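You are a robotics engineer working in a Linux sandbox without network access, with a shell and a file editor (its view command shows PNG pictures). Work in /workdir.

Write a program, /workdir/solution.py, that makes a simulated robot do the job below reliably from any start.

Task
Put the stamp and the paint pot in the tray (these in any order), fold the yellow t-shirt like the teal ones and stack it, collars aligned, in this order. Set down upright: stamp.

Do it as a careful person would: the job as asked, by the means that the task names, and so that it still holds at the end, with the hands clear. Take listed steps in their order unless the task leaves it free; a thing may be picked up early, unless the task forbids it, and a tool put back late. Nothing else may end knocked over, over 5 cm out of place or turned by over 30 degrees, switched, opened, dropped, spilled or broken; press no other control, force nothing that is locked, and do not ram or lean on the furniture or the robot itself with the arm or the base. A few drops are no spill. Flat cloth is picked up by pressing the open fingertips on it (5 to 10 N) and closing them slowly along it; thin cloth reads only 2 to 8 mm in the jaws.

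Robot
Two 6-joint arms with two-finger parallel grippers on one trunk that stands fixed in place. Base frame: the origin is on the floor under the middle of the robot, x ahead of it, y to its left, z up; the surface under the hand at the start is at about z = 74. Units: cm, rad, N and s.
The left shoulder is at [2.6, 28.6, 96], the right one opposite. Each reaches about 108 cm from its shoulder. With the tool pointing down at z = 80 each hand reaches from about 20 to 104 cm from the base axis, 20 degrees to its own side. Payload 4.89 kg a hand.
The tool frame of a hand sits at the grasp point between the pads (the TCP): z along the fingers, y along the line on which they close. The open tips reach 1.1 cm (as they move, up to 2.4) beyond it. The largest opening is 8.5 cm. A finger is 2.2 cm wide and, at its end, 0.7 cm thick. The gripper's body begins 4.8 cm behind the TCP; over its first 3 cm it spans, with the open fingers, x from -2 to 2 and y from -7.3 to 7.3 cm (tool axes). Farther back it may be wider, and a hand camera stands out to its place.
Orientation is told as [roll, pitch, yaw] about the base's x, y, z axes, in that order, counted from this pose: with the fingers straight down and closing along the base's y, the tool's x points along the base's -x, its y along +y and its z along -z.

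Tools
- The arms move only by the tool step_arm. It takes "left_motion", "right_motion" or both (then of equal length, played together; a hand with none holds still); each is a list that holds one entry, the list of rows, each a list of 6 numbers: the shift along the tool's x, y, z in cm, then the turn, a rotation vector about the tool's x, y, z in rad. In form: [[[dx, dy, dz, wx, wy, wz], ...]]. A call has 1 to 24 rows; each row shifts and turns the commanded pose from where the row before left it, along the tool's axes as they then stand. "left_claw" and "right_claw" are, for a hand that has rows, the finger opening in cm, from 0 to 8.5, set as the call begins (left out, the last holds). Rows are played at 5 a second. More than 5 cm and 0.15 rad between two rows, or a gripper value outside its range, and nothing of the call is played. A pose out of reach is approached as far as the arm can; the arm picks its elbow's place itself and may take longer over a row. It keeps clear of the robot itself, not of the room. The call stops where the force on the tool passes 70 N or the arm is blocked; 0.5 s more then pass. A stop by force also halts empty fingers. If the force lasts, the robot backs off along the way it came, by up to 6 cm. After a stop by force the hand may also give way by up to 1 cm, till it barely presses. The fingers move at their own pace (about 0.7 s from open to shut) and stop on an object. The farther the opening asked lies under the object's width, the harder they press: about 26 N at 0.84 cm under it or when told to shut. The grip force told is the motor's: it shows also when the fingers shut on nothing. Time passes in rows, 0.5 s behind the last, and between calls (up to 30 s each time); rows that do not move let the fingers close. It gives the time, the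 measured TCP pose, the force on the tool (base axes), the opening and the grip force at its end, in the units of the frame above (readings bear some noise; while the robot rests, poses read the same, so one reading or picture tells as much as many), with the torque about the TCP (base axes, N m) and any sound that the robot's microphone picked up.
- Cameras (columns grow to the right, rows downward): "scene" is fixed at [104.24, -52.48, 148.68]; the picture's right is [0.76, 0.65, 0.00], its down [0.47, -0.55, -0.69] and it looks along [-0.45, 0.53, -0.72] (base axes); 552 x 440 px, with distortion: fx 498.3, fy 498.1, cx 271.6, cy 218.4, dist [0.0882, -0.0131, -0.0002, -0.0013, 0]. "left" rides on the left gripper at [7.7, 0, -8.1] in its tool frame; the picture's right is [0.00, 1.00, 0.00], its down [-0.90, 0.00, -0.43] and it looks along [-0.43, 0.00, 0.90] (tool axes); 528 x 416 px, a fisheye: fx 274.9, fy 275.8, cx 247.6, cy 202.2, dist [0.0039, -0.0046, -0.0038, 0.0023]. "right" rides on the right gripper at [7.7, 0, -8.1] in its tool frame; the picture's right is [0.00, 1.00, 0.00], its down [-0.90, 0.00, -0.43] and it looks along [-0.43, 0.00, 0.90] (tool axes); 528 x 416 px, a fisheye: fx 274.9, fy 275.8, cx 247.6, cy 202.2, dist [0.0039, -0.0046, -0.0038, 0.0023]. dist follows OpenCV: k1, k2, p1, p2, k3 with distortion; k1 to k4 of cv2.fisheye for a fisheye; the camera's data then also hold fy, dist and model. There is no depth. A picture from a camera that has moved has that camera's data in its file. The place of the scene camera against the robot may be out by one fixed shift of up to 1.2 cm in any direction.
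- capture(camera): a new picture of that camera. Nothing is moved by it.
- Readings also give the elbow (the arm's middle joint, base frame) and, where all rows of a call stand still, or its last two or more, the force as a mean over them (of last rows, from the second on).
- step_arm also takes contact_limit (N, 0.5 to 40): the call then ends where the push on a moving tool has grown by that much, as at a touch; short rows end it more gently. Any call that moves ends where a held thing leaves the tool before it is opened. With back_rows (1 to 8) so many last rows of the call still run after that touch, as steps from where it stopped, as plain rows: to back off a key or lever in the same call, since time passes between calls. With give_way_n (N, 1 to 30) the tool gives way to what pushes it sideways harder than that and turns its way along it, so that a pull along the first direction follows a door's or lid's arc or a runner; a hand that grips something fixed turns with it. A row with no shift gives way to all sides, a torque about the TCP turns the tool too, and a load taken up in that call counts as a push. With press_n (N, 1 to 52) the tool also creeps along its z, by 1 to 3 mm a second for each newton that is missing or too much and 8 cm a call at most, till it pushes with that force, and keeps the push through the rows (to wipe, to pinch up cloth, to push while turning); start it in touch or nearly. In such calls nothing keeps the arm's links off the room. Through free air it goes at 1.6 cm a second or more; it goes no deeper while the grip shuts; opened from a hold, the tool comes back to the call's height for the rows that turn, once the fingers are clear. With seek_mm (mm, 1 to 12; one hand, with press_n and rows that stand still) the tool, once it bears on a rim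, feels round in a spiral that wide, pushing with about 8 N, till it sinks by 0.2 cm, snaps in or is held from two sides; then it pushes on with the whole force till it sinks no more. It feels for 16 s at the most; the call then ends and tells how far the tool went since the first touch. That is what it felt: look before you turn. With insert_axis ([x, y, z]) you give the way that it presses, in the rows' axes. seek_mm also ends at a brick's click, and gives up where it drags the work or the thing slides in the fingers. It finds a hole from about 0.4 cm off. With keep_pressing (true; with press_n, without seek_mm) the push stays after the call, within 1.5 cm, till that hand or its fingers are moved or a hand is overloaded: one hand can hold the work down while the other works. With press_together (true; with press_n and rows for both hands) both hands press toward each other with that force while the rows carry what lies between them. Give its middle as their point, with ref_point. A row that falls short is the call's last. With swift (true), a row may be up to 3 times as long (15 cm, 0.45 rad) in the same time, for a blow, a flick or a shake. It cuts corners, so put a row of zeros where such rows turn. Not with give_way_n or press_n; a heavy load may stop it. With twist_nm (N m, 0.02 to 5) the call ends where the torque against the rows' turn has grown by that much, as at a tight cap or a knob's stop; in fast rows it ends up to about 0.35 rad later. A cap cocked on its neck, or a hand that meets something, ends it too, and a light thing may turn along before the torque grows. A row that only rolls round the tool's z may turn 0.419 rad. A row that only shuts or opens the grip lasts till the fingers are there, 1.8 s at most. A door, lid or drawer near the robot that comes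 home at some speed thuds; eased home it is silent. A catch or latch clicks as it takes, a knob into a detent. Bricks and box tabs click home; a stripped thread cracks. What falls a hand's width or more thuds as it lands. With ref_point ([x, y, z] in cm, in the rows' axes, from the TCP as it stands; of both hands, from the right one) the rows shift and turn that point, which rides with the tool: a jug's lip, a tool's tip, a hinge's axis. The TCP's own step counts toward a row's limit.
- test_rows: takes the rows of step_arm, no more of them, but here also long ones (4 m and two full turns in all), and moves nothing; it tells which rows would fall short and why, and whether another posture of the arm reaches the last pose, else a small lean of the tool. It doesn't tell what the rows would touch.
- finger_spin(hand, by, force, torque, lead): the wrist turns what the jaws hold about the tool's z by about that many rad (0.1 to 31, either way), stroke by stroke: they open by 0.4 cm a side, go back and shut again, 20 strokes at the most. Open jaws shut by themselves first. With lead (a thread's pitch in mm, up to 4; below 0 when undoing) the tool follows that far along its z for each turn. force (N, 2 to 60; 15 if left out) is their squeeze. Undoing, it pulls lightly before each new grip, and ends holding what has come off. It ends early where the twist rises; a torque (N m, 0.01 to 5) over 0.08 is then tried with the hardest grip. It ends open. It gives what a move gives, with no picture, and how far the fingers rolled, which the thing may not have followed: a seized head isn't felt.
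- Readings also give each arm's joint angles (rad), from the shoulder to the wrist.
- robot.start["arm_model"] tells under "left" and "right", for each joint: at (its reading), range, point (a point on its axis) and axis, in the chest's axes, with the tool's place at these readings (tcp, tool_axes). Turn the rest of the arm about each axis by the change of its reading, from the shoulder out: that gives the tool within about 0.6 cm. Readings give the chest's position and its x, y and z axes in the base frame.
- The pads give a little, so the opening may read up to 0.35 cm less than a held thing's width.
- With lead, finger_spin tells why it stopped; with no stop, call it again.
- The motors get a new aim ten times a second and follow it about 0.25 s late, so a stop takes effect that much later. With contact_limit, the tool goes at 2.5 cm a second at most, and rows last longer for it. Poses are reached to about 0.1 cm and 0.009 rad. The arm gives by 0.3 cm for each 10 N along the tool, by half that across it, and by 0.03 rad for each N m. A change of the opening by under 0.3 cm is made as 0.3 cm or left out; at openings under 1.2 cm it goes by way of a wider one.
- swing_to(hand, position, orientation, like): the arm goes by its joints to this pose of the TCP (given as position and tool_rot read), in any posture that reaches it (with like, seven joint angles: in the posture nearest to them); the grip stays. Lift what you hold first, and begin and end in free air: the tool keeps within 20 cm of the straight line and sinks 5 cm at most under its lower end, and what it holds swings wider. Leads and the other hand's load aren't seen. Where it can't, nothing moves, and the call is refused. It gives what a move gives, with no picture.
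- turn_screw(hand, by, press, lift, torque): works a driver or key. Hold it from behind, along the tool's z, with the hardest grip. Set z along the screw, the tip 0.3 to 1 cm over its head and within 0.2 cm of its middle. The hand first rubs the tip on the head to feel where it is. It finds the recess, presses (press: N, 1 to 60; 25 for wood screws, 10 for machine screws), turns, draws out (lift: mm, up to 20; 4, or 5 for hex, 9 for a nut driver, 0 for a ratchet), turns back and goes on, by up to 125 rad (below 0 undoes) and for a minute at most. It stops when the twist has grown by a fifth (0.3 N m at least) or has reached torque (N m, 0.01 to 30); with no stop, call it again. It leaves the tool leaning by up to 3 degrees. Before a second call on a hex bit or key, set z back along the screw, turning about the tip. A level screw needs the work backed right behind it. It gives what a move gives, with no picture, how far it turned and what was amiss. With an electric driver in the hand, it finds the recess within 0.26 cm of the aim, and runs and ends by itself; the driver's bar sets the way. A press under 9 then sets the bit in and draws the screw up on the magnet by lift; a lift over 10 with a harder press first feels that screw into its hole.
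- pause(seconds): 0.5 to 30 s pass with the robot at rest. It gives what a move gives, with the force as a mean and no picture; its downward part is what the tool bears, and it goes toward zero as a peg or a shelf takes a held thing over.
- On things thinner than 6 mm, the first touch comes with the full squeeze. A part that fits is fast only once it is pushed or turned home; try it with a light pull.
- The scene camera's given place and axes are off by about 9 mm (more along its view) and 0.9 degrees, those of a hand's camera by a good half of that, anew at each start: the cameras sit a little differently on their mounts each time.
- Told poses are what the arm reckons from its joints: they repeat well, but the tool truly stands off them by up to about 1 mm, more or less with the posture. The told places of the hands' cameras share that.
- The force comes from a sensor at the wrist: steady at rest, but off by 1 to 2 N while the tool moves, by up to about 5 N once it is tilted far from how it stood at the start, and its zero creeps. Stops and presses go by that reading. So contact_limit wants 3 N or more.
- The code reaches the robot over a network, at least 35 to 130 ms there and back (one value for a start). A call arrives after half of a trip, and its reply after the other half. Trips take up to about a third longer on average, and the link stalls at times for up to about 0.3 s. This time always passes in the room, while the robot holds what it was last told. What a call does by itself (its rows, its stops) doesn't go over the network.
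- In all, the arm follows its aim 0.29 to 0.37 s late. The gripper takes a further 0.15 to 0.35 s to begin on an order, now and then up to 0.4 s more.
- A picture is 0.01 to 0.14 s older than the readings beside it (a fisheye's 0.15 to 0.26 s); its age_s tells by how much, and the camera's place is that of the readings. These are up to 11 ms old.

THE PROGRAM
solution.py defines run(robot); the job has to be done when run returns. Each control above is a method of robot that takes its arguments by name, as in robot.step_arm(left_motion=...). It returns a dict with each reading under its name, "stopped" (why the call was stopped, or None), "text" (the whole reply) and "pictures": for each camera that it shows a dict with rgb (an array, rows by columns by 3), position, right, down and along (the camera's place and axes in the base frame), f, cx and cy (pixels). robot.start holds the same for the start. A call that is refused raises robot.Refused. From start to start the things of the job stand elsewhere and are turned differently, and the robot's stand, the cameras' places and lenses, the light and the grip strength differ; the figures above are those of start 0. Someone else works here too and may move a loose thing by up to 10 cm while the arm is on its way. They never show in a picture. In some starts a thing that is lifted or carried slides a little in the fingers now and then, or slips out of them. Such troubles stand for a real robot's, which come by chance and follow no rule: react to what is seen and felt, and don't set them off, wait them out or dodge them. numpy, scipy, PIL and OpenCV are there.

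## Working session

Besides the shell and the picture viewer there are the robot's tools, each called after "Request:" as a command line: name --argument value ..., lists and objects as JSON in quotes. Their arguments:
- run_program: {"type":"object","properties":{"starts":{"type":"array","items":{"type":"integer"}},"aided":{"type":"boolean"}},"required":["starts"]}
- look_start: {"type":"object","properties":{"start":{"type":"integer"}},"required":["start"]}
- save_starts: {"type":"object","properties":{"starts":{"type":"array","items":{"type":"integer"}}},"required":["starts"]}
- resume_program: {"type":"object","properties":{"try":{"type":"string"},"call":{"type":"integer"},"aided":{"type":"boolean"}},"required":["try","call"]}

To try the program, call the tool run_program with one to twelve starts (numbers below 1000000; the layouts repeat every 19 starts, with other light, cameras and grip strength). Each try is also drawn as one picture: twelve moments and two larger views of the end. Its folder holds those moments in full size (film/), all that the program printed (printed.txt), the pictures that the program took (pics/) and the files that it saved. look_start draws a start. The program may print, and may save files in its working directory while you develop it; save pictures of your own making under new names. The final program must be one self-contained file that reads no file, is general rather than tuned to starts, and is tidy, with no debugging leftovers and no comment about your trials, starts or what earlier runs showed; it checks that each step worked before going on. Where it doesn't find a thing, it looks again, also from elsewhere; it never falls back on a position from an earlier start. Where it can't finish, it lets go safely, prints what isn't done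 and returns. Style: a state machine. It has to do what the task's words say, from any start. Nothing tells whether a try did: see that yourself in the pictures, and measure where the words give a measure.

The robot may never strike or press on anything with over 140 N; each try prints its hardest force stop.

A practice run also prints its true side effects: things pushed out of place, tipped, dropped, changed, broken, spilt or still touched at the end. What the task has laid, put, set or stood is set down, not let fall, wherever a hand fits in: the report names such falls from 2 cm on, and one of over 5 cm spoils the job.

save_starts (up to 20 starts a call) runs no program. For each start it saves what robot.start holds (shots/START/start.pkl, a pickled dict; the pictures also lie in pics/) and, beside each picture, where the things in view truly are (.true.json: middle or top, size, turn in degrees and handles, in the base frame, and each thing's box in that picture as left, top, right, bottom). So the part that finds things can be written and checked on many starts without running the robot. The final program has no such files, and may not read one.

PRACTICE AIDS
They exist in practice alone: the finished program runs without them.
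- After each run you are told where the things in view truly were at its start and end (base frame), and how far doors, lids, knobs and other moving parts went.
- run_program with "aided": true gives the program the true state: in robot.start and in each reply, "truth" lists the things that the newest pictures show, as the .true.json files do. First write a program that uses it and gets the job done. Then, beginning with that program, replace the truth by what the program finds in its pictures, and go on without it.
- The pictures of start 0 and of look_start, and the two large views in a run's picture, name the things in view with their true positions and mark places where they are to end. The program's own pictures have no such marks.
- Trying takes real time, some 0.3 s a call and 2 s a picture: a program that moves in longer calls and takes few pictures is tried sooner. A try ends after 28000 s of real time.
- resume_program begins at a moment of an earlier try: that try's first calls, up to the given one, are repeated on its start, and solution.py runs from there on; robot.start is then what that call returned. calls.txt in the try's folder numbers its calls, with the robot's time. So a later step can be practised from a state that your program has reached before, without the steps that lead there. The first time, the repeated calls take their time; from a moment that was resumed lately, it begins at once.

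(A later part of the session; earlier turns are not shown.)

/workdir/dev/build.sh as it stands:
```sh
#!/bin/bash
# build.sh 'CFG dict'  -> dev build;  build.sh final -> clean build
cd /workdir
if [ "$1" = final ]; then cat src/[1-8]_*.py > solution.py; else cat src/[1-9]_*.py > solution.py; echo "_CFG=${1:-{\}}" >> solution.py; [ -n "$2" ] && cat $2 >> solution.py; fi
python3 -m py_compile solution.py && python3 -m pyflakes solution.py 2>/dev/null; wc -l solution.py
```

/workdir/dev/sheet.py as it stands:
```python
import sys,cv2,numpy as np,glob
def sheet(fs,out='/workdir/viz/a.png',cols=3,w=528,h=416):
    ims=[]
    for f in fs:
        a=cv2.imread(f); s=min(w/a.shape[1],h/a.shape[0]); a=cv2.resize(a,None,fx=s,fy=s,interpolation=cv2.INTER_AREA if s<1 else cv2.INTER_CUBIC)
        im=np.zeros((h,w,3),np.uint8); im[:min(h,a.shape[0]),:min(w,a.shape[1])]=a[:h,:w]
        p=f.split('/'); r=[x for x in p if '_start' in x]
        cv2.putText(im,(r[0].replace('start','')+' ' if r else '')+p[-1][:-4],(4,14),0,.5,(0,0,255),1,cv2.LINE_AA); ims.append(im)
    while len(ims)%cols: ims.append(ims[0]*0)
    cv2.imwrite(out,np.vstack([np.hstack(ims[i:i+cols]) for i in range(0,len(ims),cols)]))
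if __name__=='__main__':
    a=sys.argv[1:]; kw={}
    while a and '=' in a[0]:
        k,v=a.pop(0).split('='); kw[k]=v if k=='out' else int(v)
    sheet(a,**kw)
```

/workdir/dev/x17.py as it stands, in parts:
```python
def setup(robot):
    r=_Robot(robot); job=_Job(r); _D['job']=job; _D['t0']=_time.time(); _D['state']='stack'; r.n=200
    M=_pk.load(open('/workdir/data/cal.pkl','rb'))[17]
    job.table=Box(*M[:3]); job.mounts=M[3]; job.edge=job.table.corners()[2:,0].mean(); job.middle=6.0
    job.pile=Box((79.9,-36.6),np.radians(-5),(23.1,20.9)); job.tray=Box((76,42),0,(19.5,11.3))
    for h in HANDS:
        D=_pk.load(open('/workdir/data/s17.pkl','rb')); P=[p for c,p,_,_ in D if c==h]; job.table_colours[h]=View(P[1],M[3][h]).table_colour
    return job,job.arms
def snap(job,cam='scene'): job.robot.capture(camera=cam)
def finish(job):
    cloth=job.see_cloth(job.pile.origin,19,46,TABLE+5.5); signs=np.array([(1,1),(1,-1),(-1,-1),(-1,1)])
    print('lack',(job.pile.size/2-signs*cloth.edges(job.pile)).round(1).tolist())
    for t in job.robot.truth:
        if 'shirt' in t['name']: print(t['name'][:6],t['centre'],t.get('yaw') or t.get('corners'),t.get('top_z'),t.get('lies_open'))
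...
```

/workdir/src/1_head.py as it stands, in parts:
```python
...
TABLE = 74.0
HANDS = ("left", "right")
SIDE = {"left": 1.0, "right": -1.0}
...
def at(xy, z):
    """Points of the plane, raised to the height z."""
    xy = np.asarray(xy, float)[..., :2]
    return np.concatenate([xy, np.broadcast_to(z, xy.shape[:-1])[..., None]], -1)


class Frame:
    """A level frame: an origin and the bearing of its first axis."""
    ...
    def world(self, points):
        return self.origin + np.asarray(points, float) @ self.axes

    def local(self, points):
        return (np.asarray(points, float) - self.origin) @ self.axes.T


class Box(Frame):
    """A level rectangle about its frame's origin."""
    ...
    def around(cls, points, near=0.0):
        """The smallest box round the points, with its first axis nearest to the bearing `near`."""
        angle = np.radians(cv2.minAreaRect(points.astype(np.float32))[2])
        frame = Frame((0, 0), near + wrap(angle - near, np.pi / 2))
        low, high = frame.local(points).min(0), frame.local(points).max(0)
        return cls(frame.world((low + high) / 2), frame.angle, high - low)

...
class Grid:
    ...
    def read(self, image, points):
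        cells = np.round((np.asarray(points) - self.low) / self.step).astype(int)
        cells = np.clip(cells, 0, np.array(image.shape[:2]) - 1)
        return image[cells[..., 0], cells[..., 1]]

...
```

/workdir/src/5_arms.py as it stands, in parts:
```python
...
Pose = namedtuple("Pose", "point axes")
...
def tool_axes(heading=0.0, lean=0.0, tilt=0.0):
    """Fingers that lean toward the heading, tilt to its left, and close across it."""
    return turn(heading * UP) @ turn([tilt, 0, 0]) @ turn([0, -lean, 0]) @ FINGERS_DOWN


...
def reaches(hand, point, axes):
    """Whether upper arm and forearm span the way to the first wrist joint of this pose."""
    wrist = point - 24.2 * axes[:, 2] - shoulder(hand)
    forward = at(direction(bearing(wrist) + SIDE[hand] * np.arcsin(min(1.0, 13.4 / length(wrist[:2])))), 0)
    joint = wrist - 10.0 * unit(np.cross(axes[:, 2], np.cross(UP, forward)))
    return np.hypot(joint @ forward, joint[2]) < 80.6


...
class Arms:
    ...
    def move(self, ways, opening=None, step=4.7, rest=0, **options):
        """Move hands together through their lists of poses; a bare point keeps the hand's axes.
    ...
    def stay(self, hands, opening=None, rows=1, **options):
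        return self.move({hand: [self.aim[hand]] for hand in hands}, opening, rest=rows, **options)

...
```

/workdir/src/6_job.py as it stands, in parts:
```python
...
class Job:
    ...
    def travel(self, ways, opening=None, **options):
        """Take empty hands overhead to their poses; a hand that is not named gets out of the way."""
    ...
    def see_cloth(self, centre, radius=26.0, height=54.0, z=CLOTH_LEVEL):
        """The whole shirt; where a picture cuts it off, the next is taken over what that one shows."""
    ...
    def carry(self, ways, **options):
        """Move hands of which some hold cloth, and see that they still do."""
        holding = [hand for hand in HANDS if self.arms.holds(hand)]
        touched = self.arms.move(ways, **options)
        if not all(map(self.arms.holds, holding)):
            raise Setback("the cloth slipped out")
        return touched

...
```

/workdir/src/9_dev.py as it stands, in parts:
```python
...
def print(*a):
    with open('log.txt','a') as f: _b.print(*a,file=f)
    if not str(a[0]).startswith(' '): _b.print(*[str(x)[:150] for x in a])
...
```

Request:
resume_program --try "014_start17" --call 108 --aided true

```text
start 17: the program ran to its end; ended at 242 s after 15 calls; force stops 0; side effects: none; picture: runs/026_start17/film.png
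truly, at the start (base frame, cm): stamp middle [74.1, 12.0, 77.1], turned 46.0 degrees; tray top [76.0, 42.0, 74.4], turned -90.0 degrees; paint pot middle [85.6, 12.4, 76.7], turned 37.0 degrees; yellow t-shirt middle [80.4, -4.4, 77.0], its own corners (two of the hem, then the upper outer ends) [[72.8, -2.0, 74.2], [79.2, -7.2, 74.5], [78.8, -12.9, 74.1], [75.4, 4.8, 74.1]], the middle of its top edge [90.2, -7.4, 74.9], 18% lying open; tray middle [76.0, 42.0, 75.1], turned -90.0 degrees; folded teal t-shirt middle [79.5, -36.1, 77.1], turned -94.0 degrees; folded teal t-shirt middle [80.4, -37.3, 75.0], turned -97.0 degrees
truly, at the end (base frame, cm): stamp middle [71.7, 42.0, 77.5], turned 46.0 degrees; tray top [76.0, 42.0, 74.4], turned -90.0 degrees; paint pot middle [80.3, 42.1, 77.1], turned 42.0 degrees; yellow t-shirt middle [78.9, -34.8, 79.9], its own corners (two of the hem, then the upper outer ends) [[85.0, -26.0, 78.2], [84.7, -36.8, 79.3], [82.3, -32.9, 79.5], [81.0, -29.8, 80.6]], the middle of its top edge [87.9, -35.3, 78.4], 23% lying open; folded teal t-shirt middle [79.5, -36.1, 77.1], turned -94.0 degrees; folded teal t-shirt middle [80.4, -37.3, 75.0], turned -97.0 degrees; tray middle [76.0, 42.0, 75.1], turned -90.0 degrees
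packet [77.1  5.5] [24.6 22.3] 2.544814109802248
slopes 0.7239609930454134 -1.8677060295620809
reach [np.True_, np.True_, np.True_, np.True_, np.True_]
lack [[2.3, -0.6], [4.4, 8.2], [1.6, 0.0], [1.8, -2.1]]
yellow [78.9, -34.8, 79.9] [[72.1, -23.7, 80.1], [69.1, -46.0, 79.2], [85.5, -46.2, 80.6], [88.1, -25.8, 79.2]] 82.9 0.23
folded [79.5, -36.1, 77.1] -94.0 None None
folded [80.4, -37.3, 75.0] -97.0 None None
```

```bash
cd /workdir; cut -c1-700 runs/026_start17/log.txt | grep -v teal; ls runs/026_start17/film; python3 dev/sheet.py out=/workdir/viz/b.png cols=3 w=500 h=400 runs/026_start17/c21*_stack.png runs/026_start17/pics/$(ls runs/026_start17/pics | grep scene.png | tail -1) runs/026_start17/pics/$(ls runs/026_start17/pics | grep right.png | tail -1)
```

```text
  #201 [219 +3.6 r2] l [ 77.9   6.1 109.8] F[0.2 0.2 0.4] g8.5 r [ 56.1 -28.  106.1] F[-0.2  0.1  0.5] g8.5 
   truth {'centre': [76.3, 5.6, 75.3], 'corners': [[86.9, 16.7, 74.2], [65.3, 15.9, 75.9], [66.0, -6.3, 75.9], [87.9, -4.1, 75.0]], 'top_z': 77.6, 'lies_open': 0.29}
   cloth c202_stack.png area 501 whole True print 15 cam [ 70.9   5.7 117. ]
packet [77.1  5.5] [24.6 22.3] 2.544814109802248
slopes 0.7239609930454134 -1.8677060295620809
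  #203 [222 +3.1 r6] l [75.5 15.5 77.3] F[-0.8 -1.2  3.8] g5.03 r [76.5 -4.4 77.2] F[-0.9  0.1  2.7] g5.03 
  #204 [223 +1.3 r8] l [75.6 15.5 77.2] F[-1.5 -1.5  5.4] g5.03 r [76.6 -4.4 77.1] F[-1.  -0.4  4.4] g5.03 press_n 
  #205 [225 +1.8 r19] l [75.7 14.3 77.4] F[-0.5  0.3  9.8] g0.39 r [76.6 -3.2 77.3] F[ 0.  -1.5  8.5] g0.43 press_n 
 loc {'left': array([-0.1,  8.8]), 'right': array([ 0.3, -8.8])}
reach [np.True_, np.True_, np.True_, np.True_, np.True_]
  #206 [228 +2.9 r27] l [75.7 15.8 85.9] F[ 0.5 -1.6  1.5] g0.35 r [76.7 -4.7 85.8] F[ 1.3  0.  -1.7] g0.39 
  #208 [233 +4.9 r46] l [ 79.8 -26.3  81. ] F[-1.7 -1.3  5.7] g0.35 r [ 78.4 -46.7  80.7] F[ 1.1  0.2 -0.1] g0.39 
  #209 [235 +2.1 r17] l [ 79.7 -26.4  81.2] F[ 0.4 -1.9  4.1] g2.18 r [ 78.4 -46.8  80.7] F[0.9 0.3 0.9] g2.22 
  #210 [237 +1.7 r10] l [ 80.2 -22.8  84.7] F[ 0.3 -1.1  1.4] g2.15 r [ 78.2 -50.3  84.7] F[ 1.2 -0.1 -1.6] g2.18 
  #211 [241 +4.3 r2] l [ 56.2  19.8 105.7] F[-0.1 -0.3  0.6] g2.15 r [ 84.3 -36.6 111. ] F[ 0.1 -0.4  0.6] g8.5 
   truth {'centre': [78.9, -34.8, 79.9], 'corners': [[72.1, -23.7, 80.1], [69.1, -46.0, 79.2], [85.5, -46.2, 80.6], [88.1, -25.8, 79.2]], 'top_z': 82.9, 'lies_open': 0.23}
   cloth c212_stack.png area 402 whole True print 15 cam [ 77.3 -36.8 119.9]
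lack [[2.3, -0.6], [4.4, 8.2], [1.6, 0.0], [1.8, -2.1]]
yellow [78.9, -34.8, 79.9] [[72.1, -23.7, 80.1], [69.1, -46.0, 79.2], [85.5, -46.2, 80.6], [88.1, -25.8, 79.2]] 82.9 0.23
folded [79.5, -36.1, 77.1] -94.0 None None
folded [80.4, -37.3, 75.0] -97.0 None None
 test (102, 17) (75, 21) {'stopped': None, 'text': 'left hand would fall short: row 2 (row 2: the arm would meet the other arm; short by 11.0 cm and 0.017 rad; another posture of the arm reaches the last pose)\nright hand would fall short: row 1, 2 (row 1: the arm would meet the other arm; short by 10.6 cm and 0.035 rad; another posture of the arm reaches the last pose)', 'left hand would fall short': 'row 2 (row 2: the arm would meet the other arm; short by 11.0 cm and 0.017 rad; another posture of the arm reaches the last pose)', 'right hand would fall short': 'row 1, 2 (row 1: the arm would meet the other arm; short by 10.6 cm and 0.035 rad; another posture of the arm reaches the last pos
 test (102, 17) (75, 35) {'stopped': None, 'text': 'left hand would fall short: row 1, 2 (row 1: the arm would meet the other arm; short by 1.2 cm and 0.017 rad; another posture of the arm reaches the last pose)\nright hand would fall short: row 1, 2 (row 1: the arm would meet the other arm; short by 2.5 cm and 0.035 rad; another posture of the arm reaches the last pose)', 'left hand would fall short': 'row 1, 2 (row 1: the arm would meet the other arm; short by 1.2 cm and 0.017 rad; another posture of the arm reaches the last pose)', 'right hand would fall short': 'row 1, 2 (row 1: the arm would meet the other arm; short by 2.5 cm and 0.035 rad; another posture of the arm reaches the last p
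 test (68.3, -22.7) (106.7, -26.4) {'stopped': None, 'text': 'every row is in reach', 'every row is in reach': '', 'truth': [{'name': 'stamp', 'centre': [71.7, 42.0, 77.5], 'size': [5.2, 5.2, 6.3], 'yaw': 46.0, 'tilt': 0, 'foot_top_z': [74.4, 80.7]}, {'name': 'tray', 'top': [76.0, 42.0, 74.4], 'size': [10.0, 18.0], 'yaw': -90.0}, {'name': 'paint pot', 'centre': [80.3, 42.1, 77.1], 'size': [4.4, 4.4, 5.5], 'yaw': 42.0, 'tilt': 0, 'foot_top_z': [74.4, 79.9]}, {'name': 'yellow t-shirt', 'centre': [78.9, -34.8, 79.9], 'corners': [[72.1, -23.7, 80.1], [69.1, -46.0, 79.2], [85.5, -46.2, 80.6], [88.1, -25.8, 79.2]], 'top_z': 82.9, 'own_corners': [[85.0, -26.0, 78.2], [84.7, -36.8, 79.3], [82.3, -32
00_215s.png
01_215s.png
02_228s.png
03_228s.png
04_228s.png
05_228s.png
06_228s.png
07_241s.png
08_241s.png
09_241s.png
10_242s.png
11_242s.png
```

View /workdir/viz/b.png

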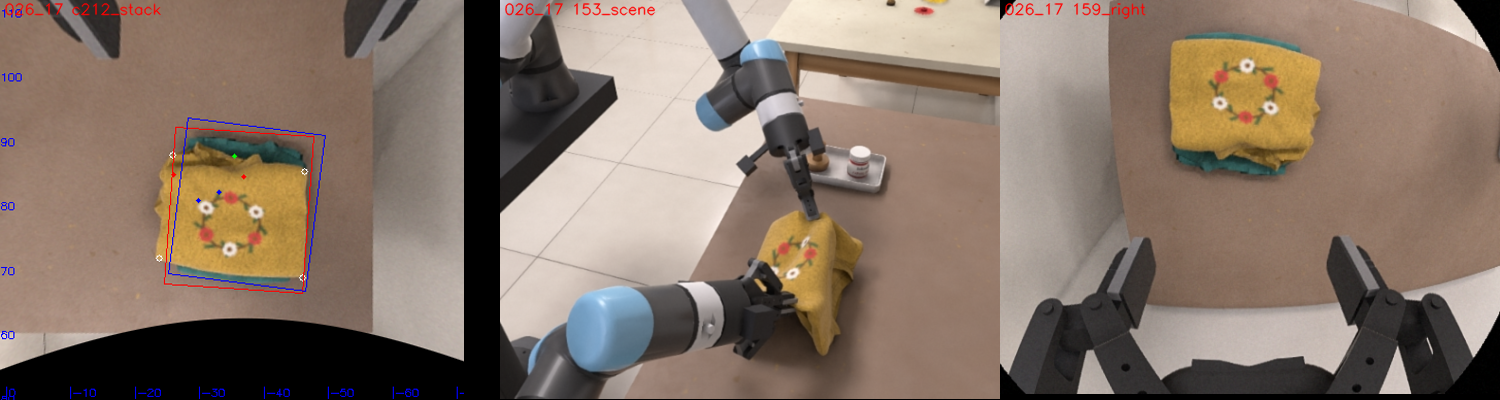

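```bash
cd /workdir; cat >> dev/x17.py <<'EOF'
def ham3(robot,lean,tilt,lift,lay,S=8.0,inset=1.0,opening=5.0,inward=1.0,slack=0.0,gap=2.5,plean=0.0):
    job,arms=setup(robot); pile=job.pile
    cloth=job.see_cloth((76,6),17,44,TABLE+1.8); packet=Box.around(cloth.points)
    st=np.arange(-8,8.1,2); sl,off=np.polyfit(st,cloth.sides(packet,st).mean(1),1); 
    cw=Frame(packet.origin,packet.angle+np.pi/2); s2,o2=np.polyfit(st,cloth.sides(cw,st)[:,1],1)
    packet=Box(packet.world((0,off)),packet.angle+(sl+s2)/2,packet.size); print('packet',packet.origin,packet.size,np.degrees(packet.angle))
    sides=dict(zip(HANDS[::-1],cloth.sides(packet,[S])[0]))
    loc={h:np.array([S,sides[h]-inset*SIDE[h]]) for h in HANDS}
    def pose(h,f,xy,z,l,t):
        ax=tool_axes(f.angle,l,-SIDE[h]*t); return Pose(at(f.world(xy),TABLE+z)-2.2*ax[:,2],ax)
    job.travel({h:[pose(h,packet,loc[h],1.2,plean,0)] for h in HANDS},opening); arms.stay(HANDS,rows=3,press_n=7)
    arms.move({h:[arms.aim[h].point,arms.aim[h].point-at(inward*SIDE[h]*packet.axes[1],0)] for h in HANDS},0,step=inward/6,press_n=7)
    loc={h:packet.local((arms.aim[h].point+2.2*arms.aim[h].axes[:,2])[:2]) for h in HANDS}; print(' loc',loc)
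    P=lambda f,*zs:{h:[pose(h,f,loc[h]+(x,-slack*SIDE[h]),z,lean,tilt) for x,z in zs] for h in HANDS}
    print('reach',[bool(reaches('left',*p)) for p in P(pile,*lay)['left']])
    job.carry(P(packet,*lift),step=3); snap(job)
    job.carry(P(pile,*lay),step=3)
    arms.stay(HANDS,gap)
    arms.move({h:[arms.aim[h].point+at(2.0*SIDE[h]*pile.axes[1],0.3),arms.aim[h].point+at(3*SIDE[h]*pile.axes[1],4)] for h in HANDS},step=1.5)
    finish(job); return job
EOF
cat dev/x17.py > /tmp/e1.py; cat >> /tmp/e1.py <<'EOF'
def run(robot):
    job=ham3(robot,0.65,0.55,((-3,10),(-10,20),(-16,27)),((-22,27),(-20,22),(-13,16.5),(-6,11),(0,7),(0,5.9)))
EOF
dev/build.sh "{}" /tmp/e1.py
cat > dev/last.sh <<'EOF'
#!/bin/bash
# last experiment: log + pictures
cd /workdir; R=runs/$(ls runs | tail -1); cut -c1-200 $R/log.txt | grep -v "teal\|truth\|folded"
python3 dev/sheet.py out=/workdir/viz/b.png cols=3 w=480 h=380 $(ls $R/c*_*.png | tail -1) $R/pics/$(ls $R/pics | grep scene.png | tail -1) $R/pics/$(ls $R/pics | grep right.png | tail -1)
EOF
chmod +x dev/last.sh
```

```text
1506 solution.py
```

Request:
resume_program --try "014_start17" --call 108 --aided true

```text
start 17: the program ran to its end; ended at 247 s after 15 calls; force stops 0; side effects: none; picture: runs/027_start17/film.png
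truly, at the start (base frame, cm): stamp middle [74.1, 12.0, 77.1], turned 46.0 degrees; tray top [76.0, 42.0, 74.4], turned -90.0 degrees; paint pot middle [85.6, 12.4, 76.7], turned 37.0 degrees; yellow t-shirt middle [80.4, -4.4, 77.0], its own corners (two of the hem, then the upper outer ends) [[72.8, -2.0, 74.2], [79.2, -7.2, 74.5], [78.8, -12.9, 74.1], [75.4, 4.8, 74.1]], the middle of its top edge [90.2, -7.4, 74.9], 18% lying open; tray middle [76.0, 42.0, 75.1], turned -90.0 degrees; folded teal t-shirt middle [79.5, -36.1, 77.1], turned -94.0 degrees; folded teal t-shirt middle [80.4, -37.3, 75.0], turned -97.0 degrees
truly, at the end (base frame, cm): stamp middle [71.7, 42.0, 77.5], turned 46.0 degrees; tray top [76.0, 42.0, 74.4], turned -90.0 degrees; paint pot middle [80.3, 42.1, 77.1], turned 42.0 degrees; yellow t-shirt middle [75.7, -31.1, 78.2], its own corners (two of the hem, then the upper outer ends) [[66.8, -13.8, 75.4], [73.3, -19.5, 75.5], [77.3, -41.7, 78.2], [80.0, -24.8, 77.8]], the middle of its top edge [92.1, -36.2, 78.0], 40% lying open; tray middle [76.0, 42.0, 75.1], turned -90.0 degrees
packet [76.9  5.5] [24.5 22.5] 1.7687057586439465
reach [True, True, True, True, False, False]
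lack [[-0.1, -0.7], [-0.2, 1.0], [5.6, 5.1], [-7.2, -7.2]]
yellow [75.7, -31.1, 78.2] [[62.1, -11.4, 74.2], [59.3, -21.3, 75.2], [90.2, -47.4, 79.5], [93.5, -31.1, 78.4]] 81.8 0.4
```

```bash
cd /workdir; dev/last.sh
```

```text
  #201 [219 +3.5 r3] l [ 77.9   6.1 109.8] F[ 0.3 -0.1  0.5] g8.5 r [ 56.  -28.  106.1] F[-0.1 -0.1  0.3] g8.5 
   cloth c202_stack.png area 502 whole True print 15 cam [ 70.9   5.7 117. ]
packet [76.9  5.5] [24.5 22.5] 1.7687057586439465
  #203 [223 +3.8 r7] l [84.7 15.6 77.5] F[0.3 0.  1.3] g5.03 r [85.3 -3.6 77.4] F[ 0.2 -0.2  0.7] g5.03 
  #204 [224 +1.3 r9] l [84.7 15.6 77.1] F[0.2 0.4 3.5] g5.03 r [85.3 -3.6 76.9] F[-0.3 -0.4  3.4] g5.03 press_n 
  #205 [226 +1.8 r14] l [84.7 14.5 77.3] F[ 0.6 -1.3  7.2] g0.43 r [85.3 -2.5 77.1] F[0.4 0.9 7. ] g0.51 press_n 
 loc {'left': array([8. , 8.7]), 'right': array([ 8.2, -8.3])}
reach [True, True, True, True, False, False]
  #206 [230 +3.9 r23] l [ 67.5  14.9 102.1] F[ 0.2 -3.3  1.5] g0.43 r [ 68.   -4.  102.1] F[ 1.1  1.6 -0.9] g0.47 
  #208 [235 +5.5 r35] l [ 85.4 -27.4  83.5] F[-0.3 -3.   2.1] g0.43 r [ 84.  -46.2  83.6] F[0.7 1.3 0. ] g0.47 
  #209 [236 +1.1 r10] l [ 87.5 -27.5  81.3] F[-1.7 -2.7  5.8] g0.43 r [ 86.  -46.4  81.2] F[0.7 1.5 1.4] g0.47 
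  #210 [238 +2.1 r18] l [ 87.5 -27.6  81.4] F[ 0.  -0.9  1.8] g2.57 r [ 86.  -46.4  81.2] F[ 0.5 -0.2  0.6] g2.5 
  #211 [240 +1.7 r10] l [ 87.8 -24.6  85. ] F[-0.1 -1.2  1.4] g2.54 r [ 85.8 -49.4  85.1] F[ 0.6 -0.5 -0.7] g2.5 
  #212 [244 +3.8 r3] l [ 56.1  20.  105.7] F[-0.1 -0.3  0.6] g2.57 r [ 84.2 -36.6 111.1] F[ 0.  -0.3  0.8] g8.5 
   cloth c213_stack.png area 627 whole False print 13 cam [ 77.1 -36.7 120. ]
  #214 [247 +3.0 r2] l [ 56.   20.  105.7] F[ 0.  -0.2  0.3] g2.57 r [ 56.9 -30.6 122.7] F[ 0.  -0.4  0.9] g8.5 
   cloth c215_stack.png area 645 whole True print 9 cam [ 47.1 -30.8 128.4]
lack [[-0.1, -0.7], [-0.2, 1.0], [5.6, 5.1], [-7.2, -7.2]]
yellow [75.7, -31.1, 78.2] [[62.1, -11.4, 74.2], [59.3, -21.3, 75.2], [90.2, -47.4, 79.5], [93.5, -31.1, 78.4]] 81.8 0.4
```

View /workdir/viz/b.png

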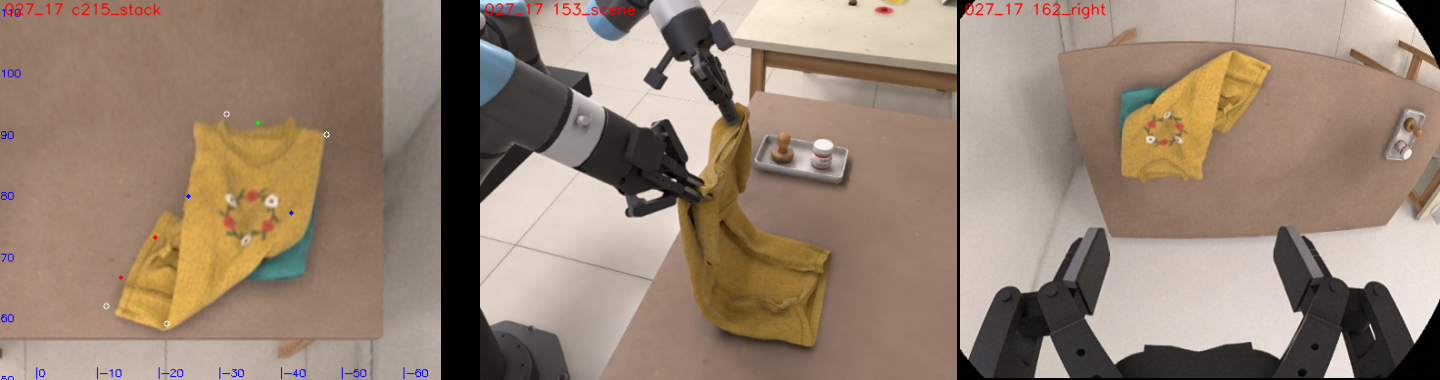

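```bash
cd /workdir; python3 - <<'EOF'
s=open('dev/x17.py').read()
i=s.index('def ham3'); t=s[i:]
t=t.replace('def ham3','def ham4').replace('plean=0.0):','plean=0.0,ptilt=0.25,back=0.0):')
t=t.replace("pose(h,packet,loc[h],1.2,plean,0)","pose(h,packet,loc[h],1.5,plean,ptilt)")
t=t.replace("""    arms.move({h:[arms.aim[h].point,arms.aim[h].point-at(inward*SIDE[h]*packet.axes[1],0)] for h in HANDS},0,step=inward/6,press_n=7)
""","""    arms.move({h:[arms.aim[h].point,arms.aim[h].point-at(inward*SIDE[h]*packet.axes[1],0)] for h in HANDS},2.4,step=inward/4,press_n=7)
    arms.stay(HANDS,rows=3,press_n=7); arms.stay(HANDS,0,press_n=7)
""")
open('dev/x17.py','w').write(s+t)
EOF
cat dev/x17.py > /tmp/e1.py; cat >> /tmp/e1.py <<'EOF'
def run(robot):
    job=ham4(robot,0.65,0.55,((-3,10),(-8,17),(-12,24)),((-19,24),(-17,20),(-11,15),(-5,11),(1.5,8),(0.5,6.2),(0,5.9)),S=5.0,inset=0.8)
EOF
dev/build.sh "{}" /tmp/e1.py
```

```text
1527 solution.py
```

Request:
resume_program --try "014_start17" --call 108 --aided true

```text
start 17: the program ran to its end; ended at 250 s after 15 calls; force stops 0; side effects: none; picture: runs/028_start17/film.png
truly, at the start (base frame, cm): stamp middle [74.1, 12.0, 77.1], turned 46.0 degrees; tray top [76.0, 42.0, 74.4], turned -90.0 degrees; paint pot middle [85.6, 12.4, 76.7], turned 37.0 degrees; yellow t-shirt middle [80.4, -4.4, 77.0], its own corners (two of the hem, then the upper outer ends) [[72.8, -2.0, 74.2], [79.2, -7.2, 74.5], [78.8, -12.9, 74.1], [75.4, 4.8, 74.1]], the middle of its top edge [90.2, -7.4, 74.9], 18% lying open; tray middle [76.0, 42.0, 75.1], turned -90.0 degrees; folded teal t-shirt middle [79.5, -36.1, 77.1], turned -94.0 degrees; folded teal t-shirt middle [80.4, -37.3, 75.0], turned -97.0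 degrees
truly, at the end (base frame, cm): stamp middle [71.7, 42.0, 77.5], turned 46.0 degrees; tray top [76.0, 42.0, 74.4], turned -90.0 degrees; paint pot middle [80.3, 42.1, 77.1], turned 42.0 degrees; yellow t-shirt middle [80.7, -36.6, 79.4], its own corners (two of the hem, then the upper outer ends) [[91.5, -31.9, 79.6], [87.5, -39.9, 79.5], [84.4, -35.8, 79.4], [83.7, -30.3, 79.0]], the middle of its top edge [92.5, -37.1, 78.4], 29% lying open; folded teal t-shirt middle [79.5, -36.1, 77.1], turned -94.0 degrees; folded teal t-shirt middle [80.4, -37.3, 75.0], turned -97.0 degrees; tray middle [76.0, 42.0, 75.1], turned -90.0 degrees
packet [76.9  5.6] [24.5 22.4] 1.7509889820853954
reach [True, True, True, True, True, True, True]
lack [[-1.8, -1.1], [-0.8, -0.7], [1.2, -0.8], [1.6, -1.0]]
yellow [80.7, -36.6, 79.4] [[71.4, -24.5, 79.1], [68.7, -47.0, 79.6], [90.0, -48.9, 78.9], [91.9, -26.5, 80.7]] 81.4 0.29
folded [79.5, -36.1, 77.1] -94.0 None None
folded [80.4, -37.3, 75.0] -97.0 None None
```

```bash
cd /workdir; dev/last.sh
```

```text
  #201 [219 +3.6 r2] l [ 77.9   6.1 109.8] F[ 0.3 -0.3  0.3] g8.5 r [ 56. -28. 106.] F[-0.2 -0.4  0.4] g8.5 
   cloth c202_stack.png area 501 whole True print 15 cam [ 70.9   5.7 117. ]
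packet [76.9  5.6] [24.5 22.4] 1.7509889820853954
  #203 [222 +3.3 r5] l [81.6 16.2 77.7] F[ 0.5 -0.4  1.2] g5.03 r [82.4 -4.7 77.7] F[ 0.2 -0.3  0.4] g5.03 
  #204 [224 +1.3 r8] l [81.6 16.  77. ] F[0.3 0.2 1.3] g5.03 r [82.3 -4.5 76.9] F[ 0.5 -0.5  0.5] g5.03 press_n 
  #205 [225 +1.4 r11] l [81.6 15.  76.9] F[0.3 0.3 2.7] g2.46 r [82.4 -3.5 77. ] F[-0.2 -2.   2.9] g2.46 press_n 
  #206 [226 +1.3 r11] l [81.7 14.9 76.8] F[-0.2  1.1  5.6] g2.46 r [82.4 -3.5 76.9] F[-0.1 -1.8  5.4] g2.46 press_n 
  #207 [232 +5.6 r53] l [81.6 14.8 77. ] F[ 0.  -1.9  8. ] g0.59 r [82.4 -3.5 77. ] F[0.6 0.6 6.8] g0.39 press_n 
 loc {'left': array([5. , 8.6]), 'right': array([ 5.2, -8.6])}
reach [True, True, True, True, True, True, True]
  #208 [235 +3.1 r28] l [68.5 14.7 99.2] F[ 0.3 -2.1  1.3] g0.47 r [69.2 -4.1 99.1] F[ 1.1  0.3 -0.8] g0.39 
  #210 [240 +5.5 r45] l [ 83.8 -27.4  83.8] F[-0.6 -1.4  1.8] g0.47 r [ 82.1 -46.4  84.2] F[0.5 0.8 0.2] g0.39 
  #211 [242 +1.5 r16] l [ 84.5 -27.4  81. ] F[ 2.6 -2.3  8. ] g0.47 r [ 82.8 -46.4  81.3] F[ 2.8 -0.3  4.4] g0.39 
  #212 [244 +2.3 r22] l [ 84.5 -27.4  81.2] F[-0.4 -1.2  1.8] g2.5 r [ 82.8 -46.4  81.4] F[ 0.6 -0.1  0.2] g2.5 
  #213 [246 +1.7 r12] l [ 84.6 -24.4  84.7] F[-0.3 -1.3  1.7] g2.5 r [ 82.4 -49.4  85.1] F[ 0.5 -0.1 -0.6] g2.5 
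  #214 [250 +4.0 r4] l [ 56.2  19.9 105.9] F[ 0.1 -0.5  0.5] g2.5 r [ 84.1 -36.5 111. ] F[-0.4 -0.6  0.4] g8.46 
   cloth c215_stack.png area 513 whole True print 14 cam [ 77.1 -36.5 119.9]
lack [[-1.8, -1.1], [-0.8, -0.7], [1.2, -0.8], [1.6, -1.0]]
yellow [80.7, -36.6, 79.4] [[71.4, -24.5, 79.1], [68.7, -47.0, 79.6], [90.0, -48.9, 78.9], [91.9, -26.5, 80.7]] 81.4 0.29
```

View /workdir/viz/b.png

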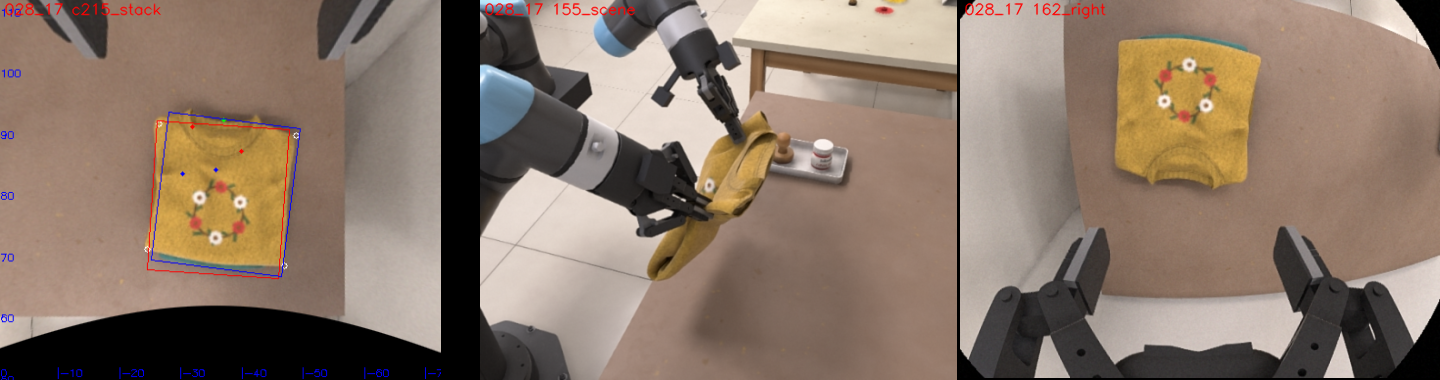

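```bash
cd /workdir; sed -n '/lay_again @60/,/make_room @75/p' runs/020_start17/log.txt | cut -c1-200; grep -h "contact_limit" runs/020_start{1,0,9,13,11}/log.txt | grep " l .* r " | cut -c1-150 | awk 'NR%4==0' | head -24; cat dev/off.py
```

```text
 == lay_again @60 t=123 real 555
   pinch {'left': array([102. ,  32.4]), 'right': array([70.2, -6.4])}
  #61 [127 +4.4 r7] l [102.   32.2  76.8] F[-0.1 -0.6  0.6] g4.06 r [70.  -6.3 76.9] F[-0.1  0.   0.4] g4.02 
  #62 [128 +1.3 r8] l [102.1  32.3  76.5] F[-0.7 -2.6  4.5] g4.06 r [70.1 -6.3 76.5] F[-1.4 -0.2  5.5] g4.06 press_n 
  #63 [134 +5.6 r92] l [102.1  32.4  76.6] F[-0.8  0.   7.8] g0.08 r [70.2 -6.4 76.6] F[ 0.4 -0.4  7.5] g0.39 press_n 
  #64 [136 +1.7 r16] l [102.1  32.4  76.6] F[-0.5 -0.9  2.2] g1.95 
  #65 [137 +0.8 r4] l [102.2  32.5  79.3] F[ 0.1 -0.2  0.4] g1.95 
  #66 [138 +1.1 r4] l [101.6  31.7  76.6] F[-0.3 -0.4  0.5] g4.95 
  #67 [139 +1.2 r5] l [101.7  31.8  76.4] F[-1.4 -1.3  6.4] g4.99 press_n 
  #68 [145 +5.7 r27] l [101.7  31.9  76.7] F[-2.2  0.   8.3] g0.31 press_n 
  #69 [150 +5.1 r33] l [ 48.4  27.1 119.9] F[ 0.2 -0.3  0. ] g0.31 r [ 48.4 -15.1 119.8] F[0.1 0.  0. ] g0.39 
  #70 [154 +4.1 r20] l [ 48.4  36.1 119.9] F[0.4 0.  0.3] g0.0 r [ 48.5 -24.1 119.9] F[-0.3  0.2  0. ] g0.39 contact_limit stopped in row 10 (left hand): the held thing left the tool; the commanded po
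lay_again: the cloth slipped out
  #71 [156 +2.1 r10] l [ 48.3  36.1 119.9] F[ 0.4 -0.2 -0.1] g3.0 
  #72 [160 +3.9 r21] r [75.8 -6.  89. ] F[-0.4 -0.6 -0.1] g0.39 
  #73 [166 +5.9 r32] r [75.9 -6.1 77.2] F[-0.3 -0.3  2.7] g0.39 contact_limit stopped in row 3 (right hand): the force on the tool changed by as much as was asked; the 
  #74 [167 +1.3 r10] r [75.9 -6.1 77.1] F[-0.1  0.   0.8] g3.39 
  #75 [169 +2.1 r15] r [75.9 -6.  88.8] F[-0.1 -0.1  0.6] g3.39 
 == make_room @75 t=169 real 860
  #105 [251 +4.2 r29] l [ 48.   49.1 119.8] F[ 0.  -2.3 -0.6] g0.35 r [ 48.3   5.6 119.7] F[ 0.3  2.3 -0.2] g0.67 contact_limit stopped in row 9 (left
  #175 [425 +2.2 r13] l [ 48.2  34.  119.7] F[-0.2 -2.8 -0.8] g0.32 r [ 48.1  11.1 119.7] F[ 0.6  3.2 -0.2] g0.23 contact_limit stopped in row 4 (righ
  #230 [571 +2.6 r12] l [ 48.   47.8 119.7] F[ 0.1 -2.  -0.4] g0.29 r [ 48.1   7.2 119.7] F[ 0.8  2.3 -0.5] g0.23 contact_limit stopped in row 6 (righ
  #108 [260 +4.3 r20] l [ 53.2  17.8 119.6] F[ 0.3 -2.1 -0.8] g0.36 r [ 53.2 -32.4 119.9] F[-0.8  2.3  0.9] g0.32 contact_limit stopped in row 9 (left
  #179 [450 +4.8 r36] l [ 53.   19.  119.7] F[ 0.  -1.  -0.7] g0.52 r [ 52.9 -33.7 119.7] F[-0.2  1.6  0.2] g0.36 contact_limit stopped in row 11 (rig
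  #219 [576 +5.0 r26] l [ 53.   23.4 119.6] F[ 0.2 -2.4 -0.4] g0.48 r [ 53.3 -37.8 120. ] F[-0.4  3.5  0.7] g0.32 contact_limit stopped in row 10 (rig
  #100 [247 +3.6 r18] l [ 53.   24.8 119.7] F[-0.6 -3.  -0.2] g0.4 r [ 53.6 -29.5 120.1] F[ 0.   2.4 -0.2] g0.32 contact_limit stopped in row 8 (left 
  #188 [480 +7.0 r52] l [ 53.   23.9 119.5] F[-0.5 -2.2 -1.1] g0.32 r [ 53.2 -28.3 119.9] F[-0.1  2.  -1. ] g0.28 contact_limit stopped in row 17 (lef
  #56 [116 +4.0 r28] l [ 58.6  20.3 119.9] F[-0.1 -2.1 -0.3] g0.44 r [ 58.4 -27.6 119.7] F[-0.2  1.8 -0.5] g0.48 contact_limit stopped in row 9 (left 
  #129 [314 +2.7 r16] l [ 58.5  12.3 119.7] F[-0.4 -2.4 -0.7] g0.33 r [ 58.4 -19.7 119.6] F[-0.2  1.1 -0.9] g0.3 contact_limit stopped in row 6 (right
  #191 [487 +3.0 r13] l [ 58.8  18.3 119.5] F[-1.  -3.1 -0.4] g0.41 r [ 58.5 -25.6 119.7] F[ 0.1  1.8 -0.3] g0.3 contact_limit stopped in row 7 (right
  #74 [155 +2.2 r13] l [ 58.6  -3.2 119.7] F[ 0.6 -1.5  0.3] g0.45 r [ 58.6 -28.2 119.8] F[ 0.1  1.7 -0.3] g0.15 contact_limit stopped in row 4 (left 
  #129 [300 +2.6 r12] l [ 58.7  11.6 119.6] F[ 0.4 -0.5  0.3] g0.36 r [ 58.5 -17.9 119.6] F[0.1 1.7 0.1] g0.36 contact_limit stopped in row 5 (right h
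import pickle,sys,time,glob
import numpy as np
exec(''.join(open(f).read() for f in sorted(glob.glob('/workdir/src/[1-4]_*.py'))))
np.set_printoptions(suppress=True,linewidth=200,precision=2)
M=pickle.load(open('/workdir/data/cal.pkl','rb'))
def load(s):
    D=pickle.load(open(f'/workdir/data/s{s}.pkl','rb')); T=pickle.load(open(f'/workdir/data/t{s}.pkl','rb')); V={}
    for h in HANDS:
        P=[p for c,p,_,_ in D if c==h]; v=View(P[1],M[s][3][h]); V[h]=[v]+[View(p,M[s][3][h],v.table_colour) for p in P[2:]+P[:1]]
    return V,T,Box(*M[s][:3])
PAL={'table':(90,70,60),'white':(255,255,255),'yellow':(255,255,0),'teal':(0,200,200),'red':(255,0,0),'wood':(255,130,0)}
def classes(v):
    im=np.zeros(v.rgb.shape,np.uint8)
    for k,c in PAL.items(): im[v.mask(k)]=c
    return im
def show(rows,out='/workdir/viz/a.png'): cv2.imwrite(out,np.vstack([np.hstack(r) for r in rows])[...,::-1])
```

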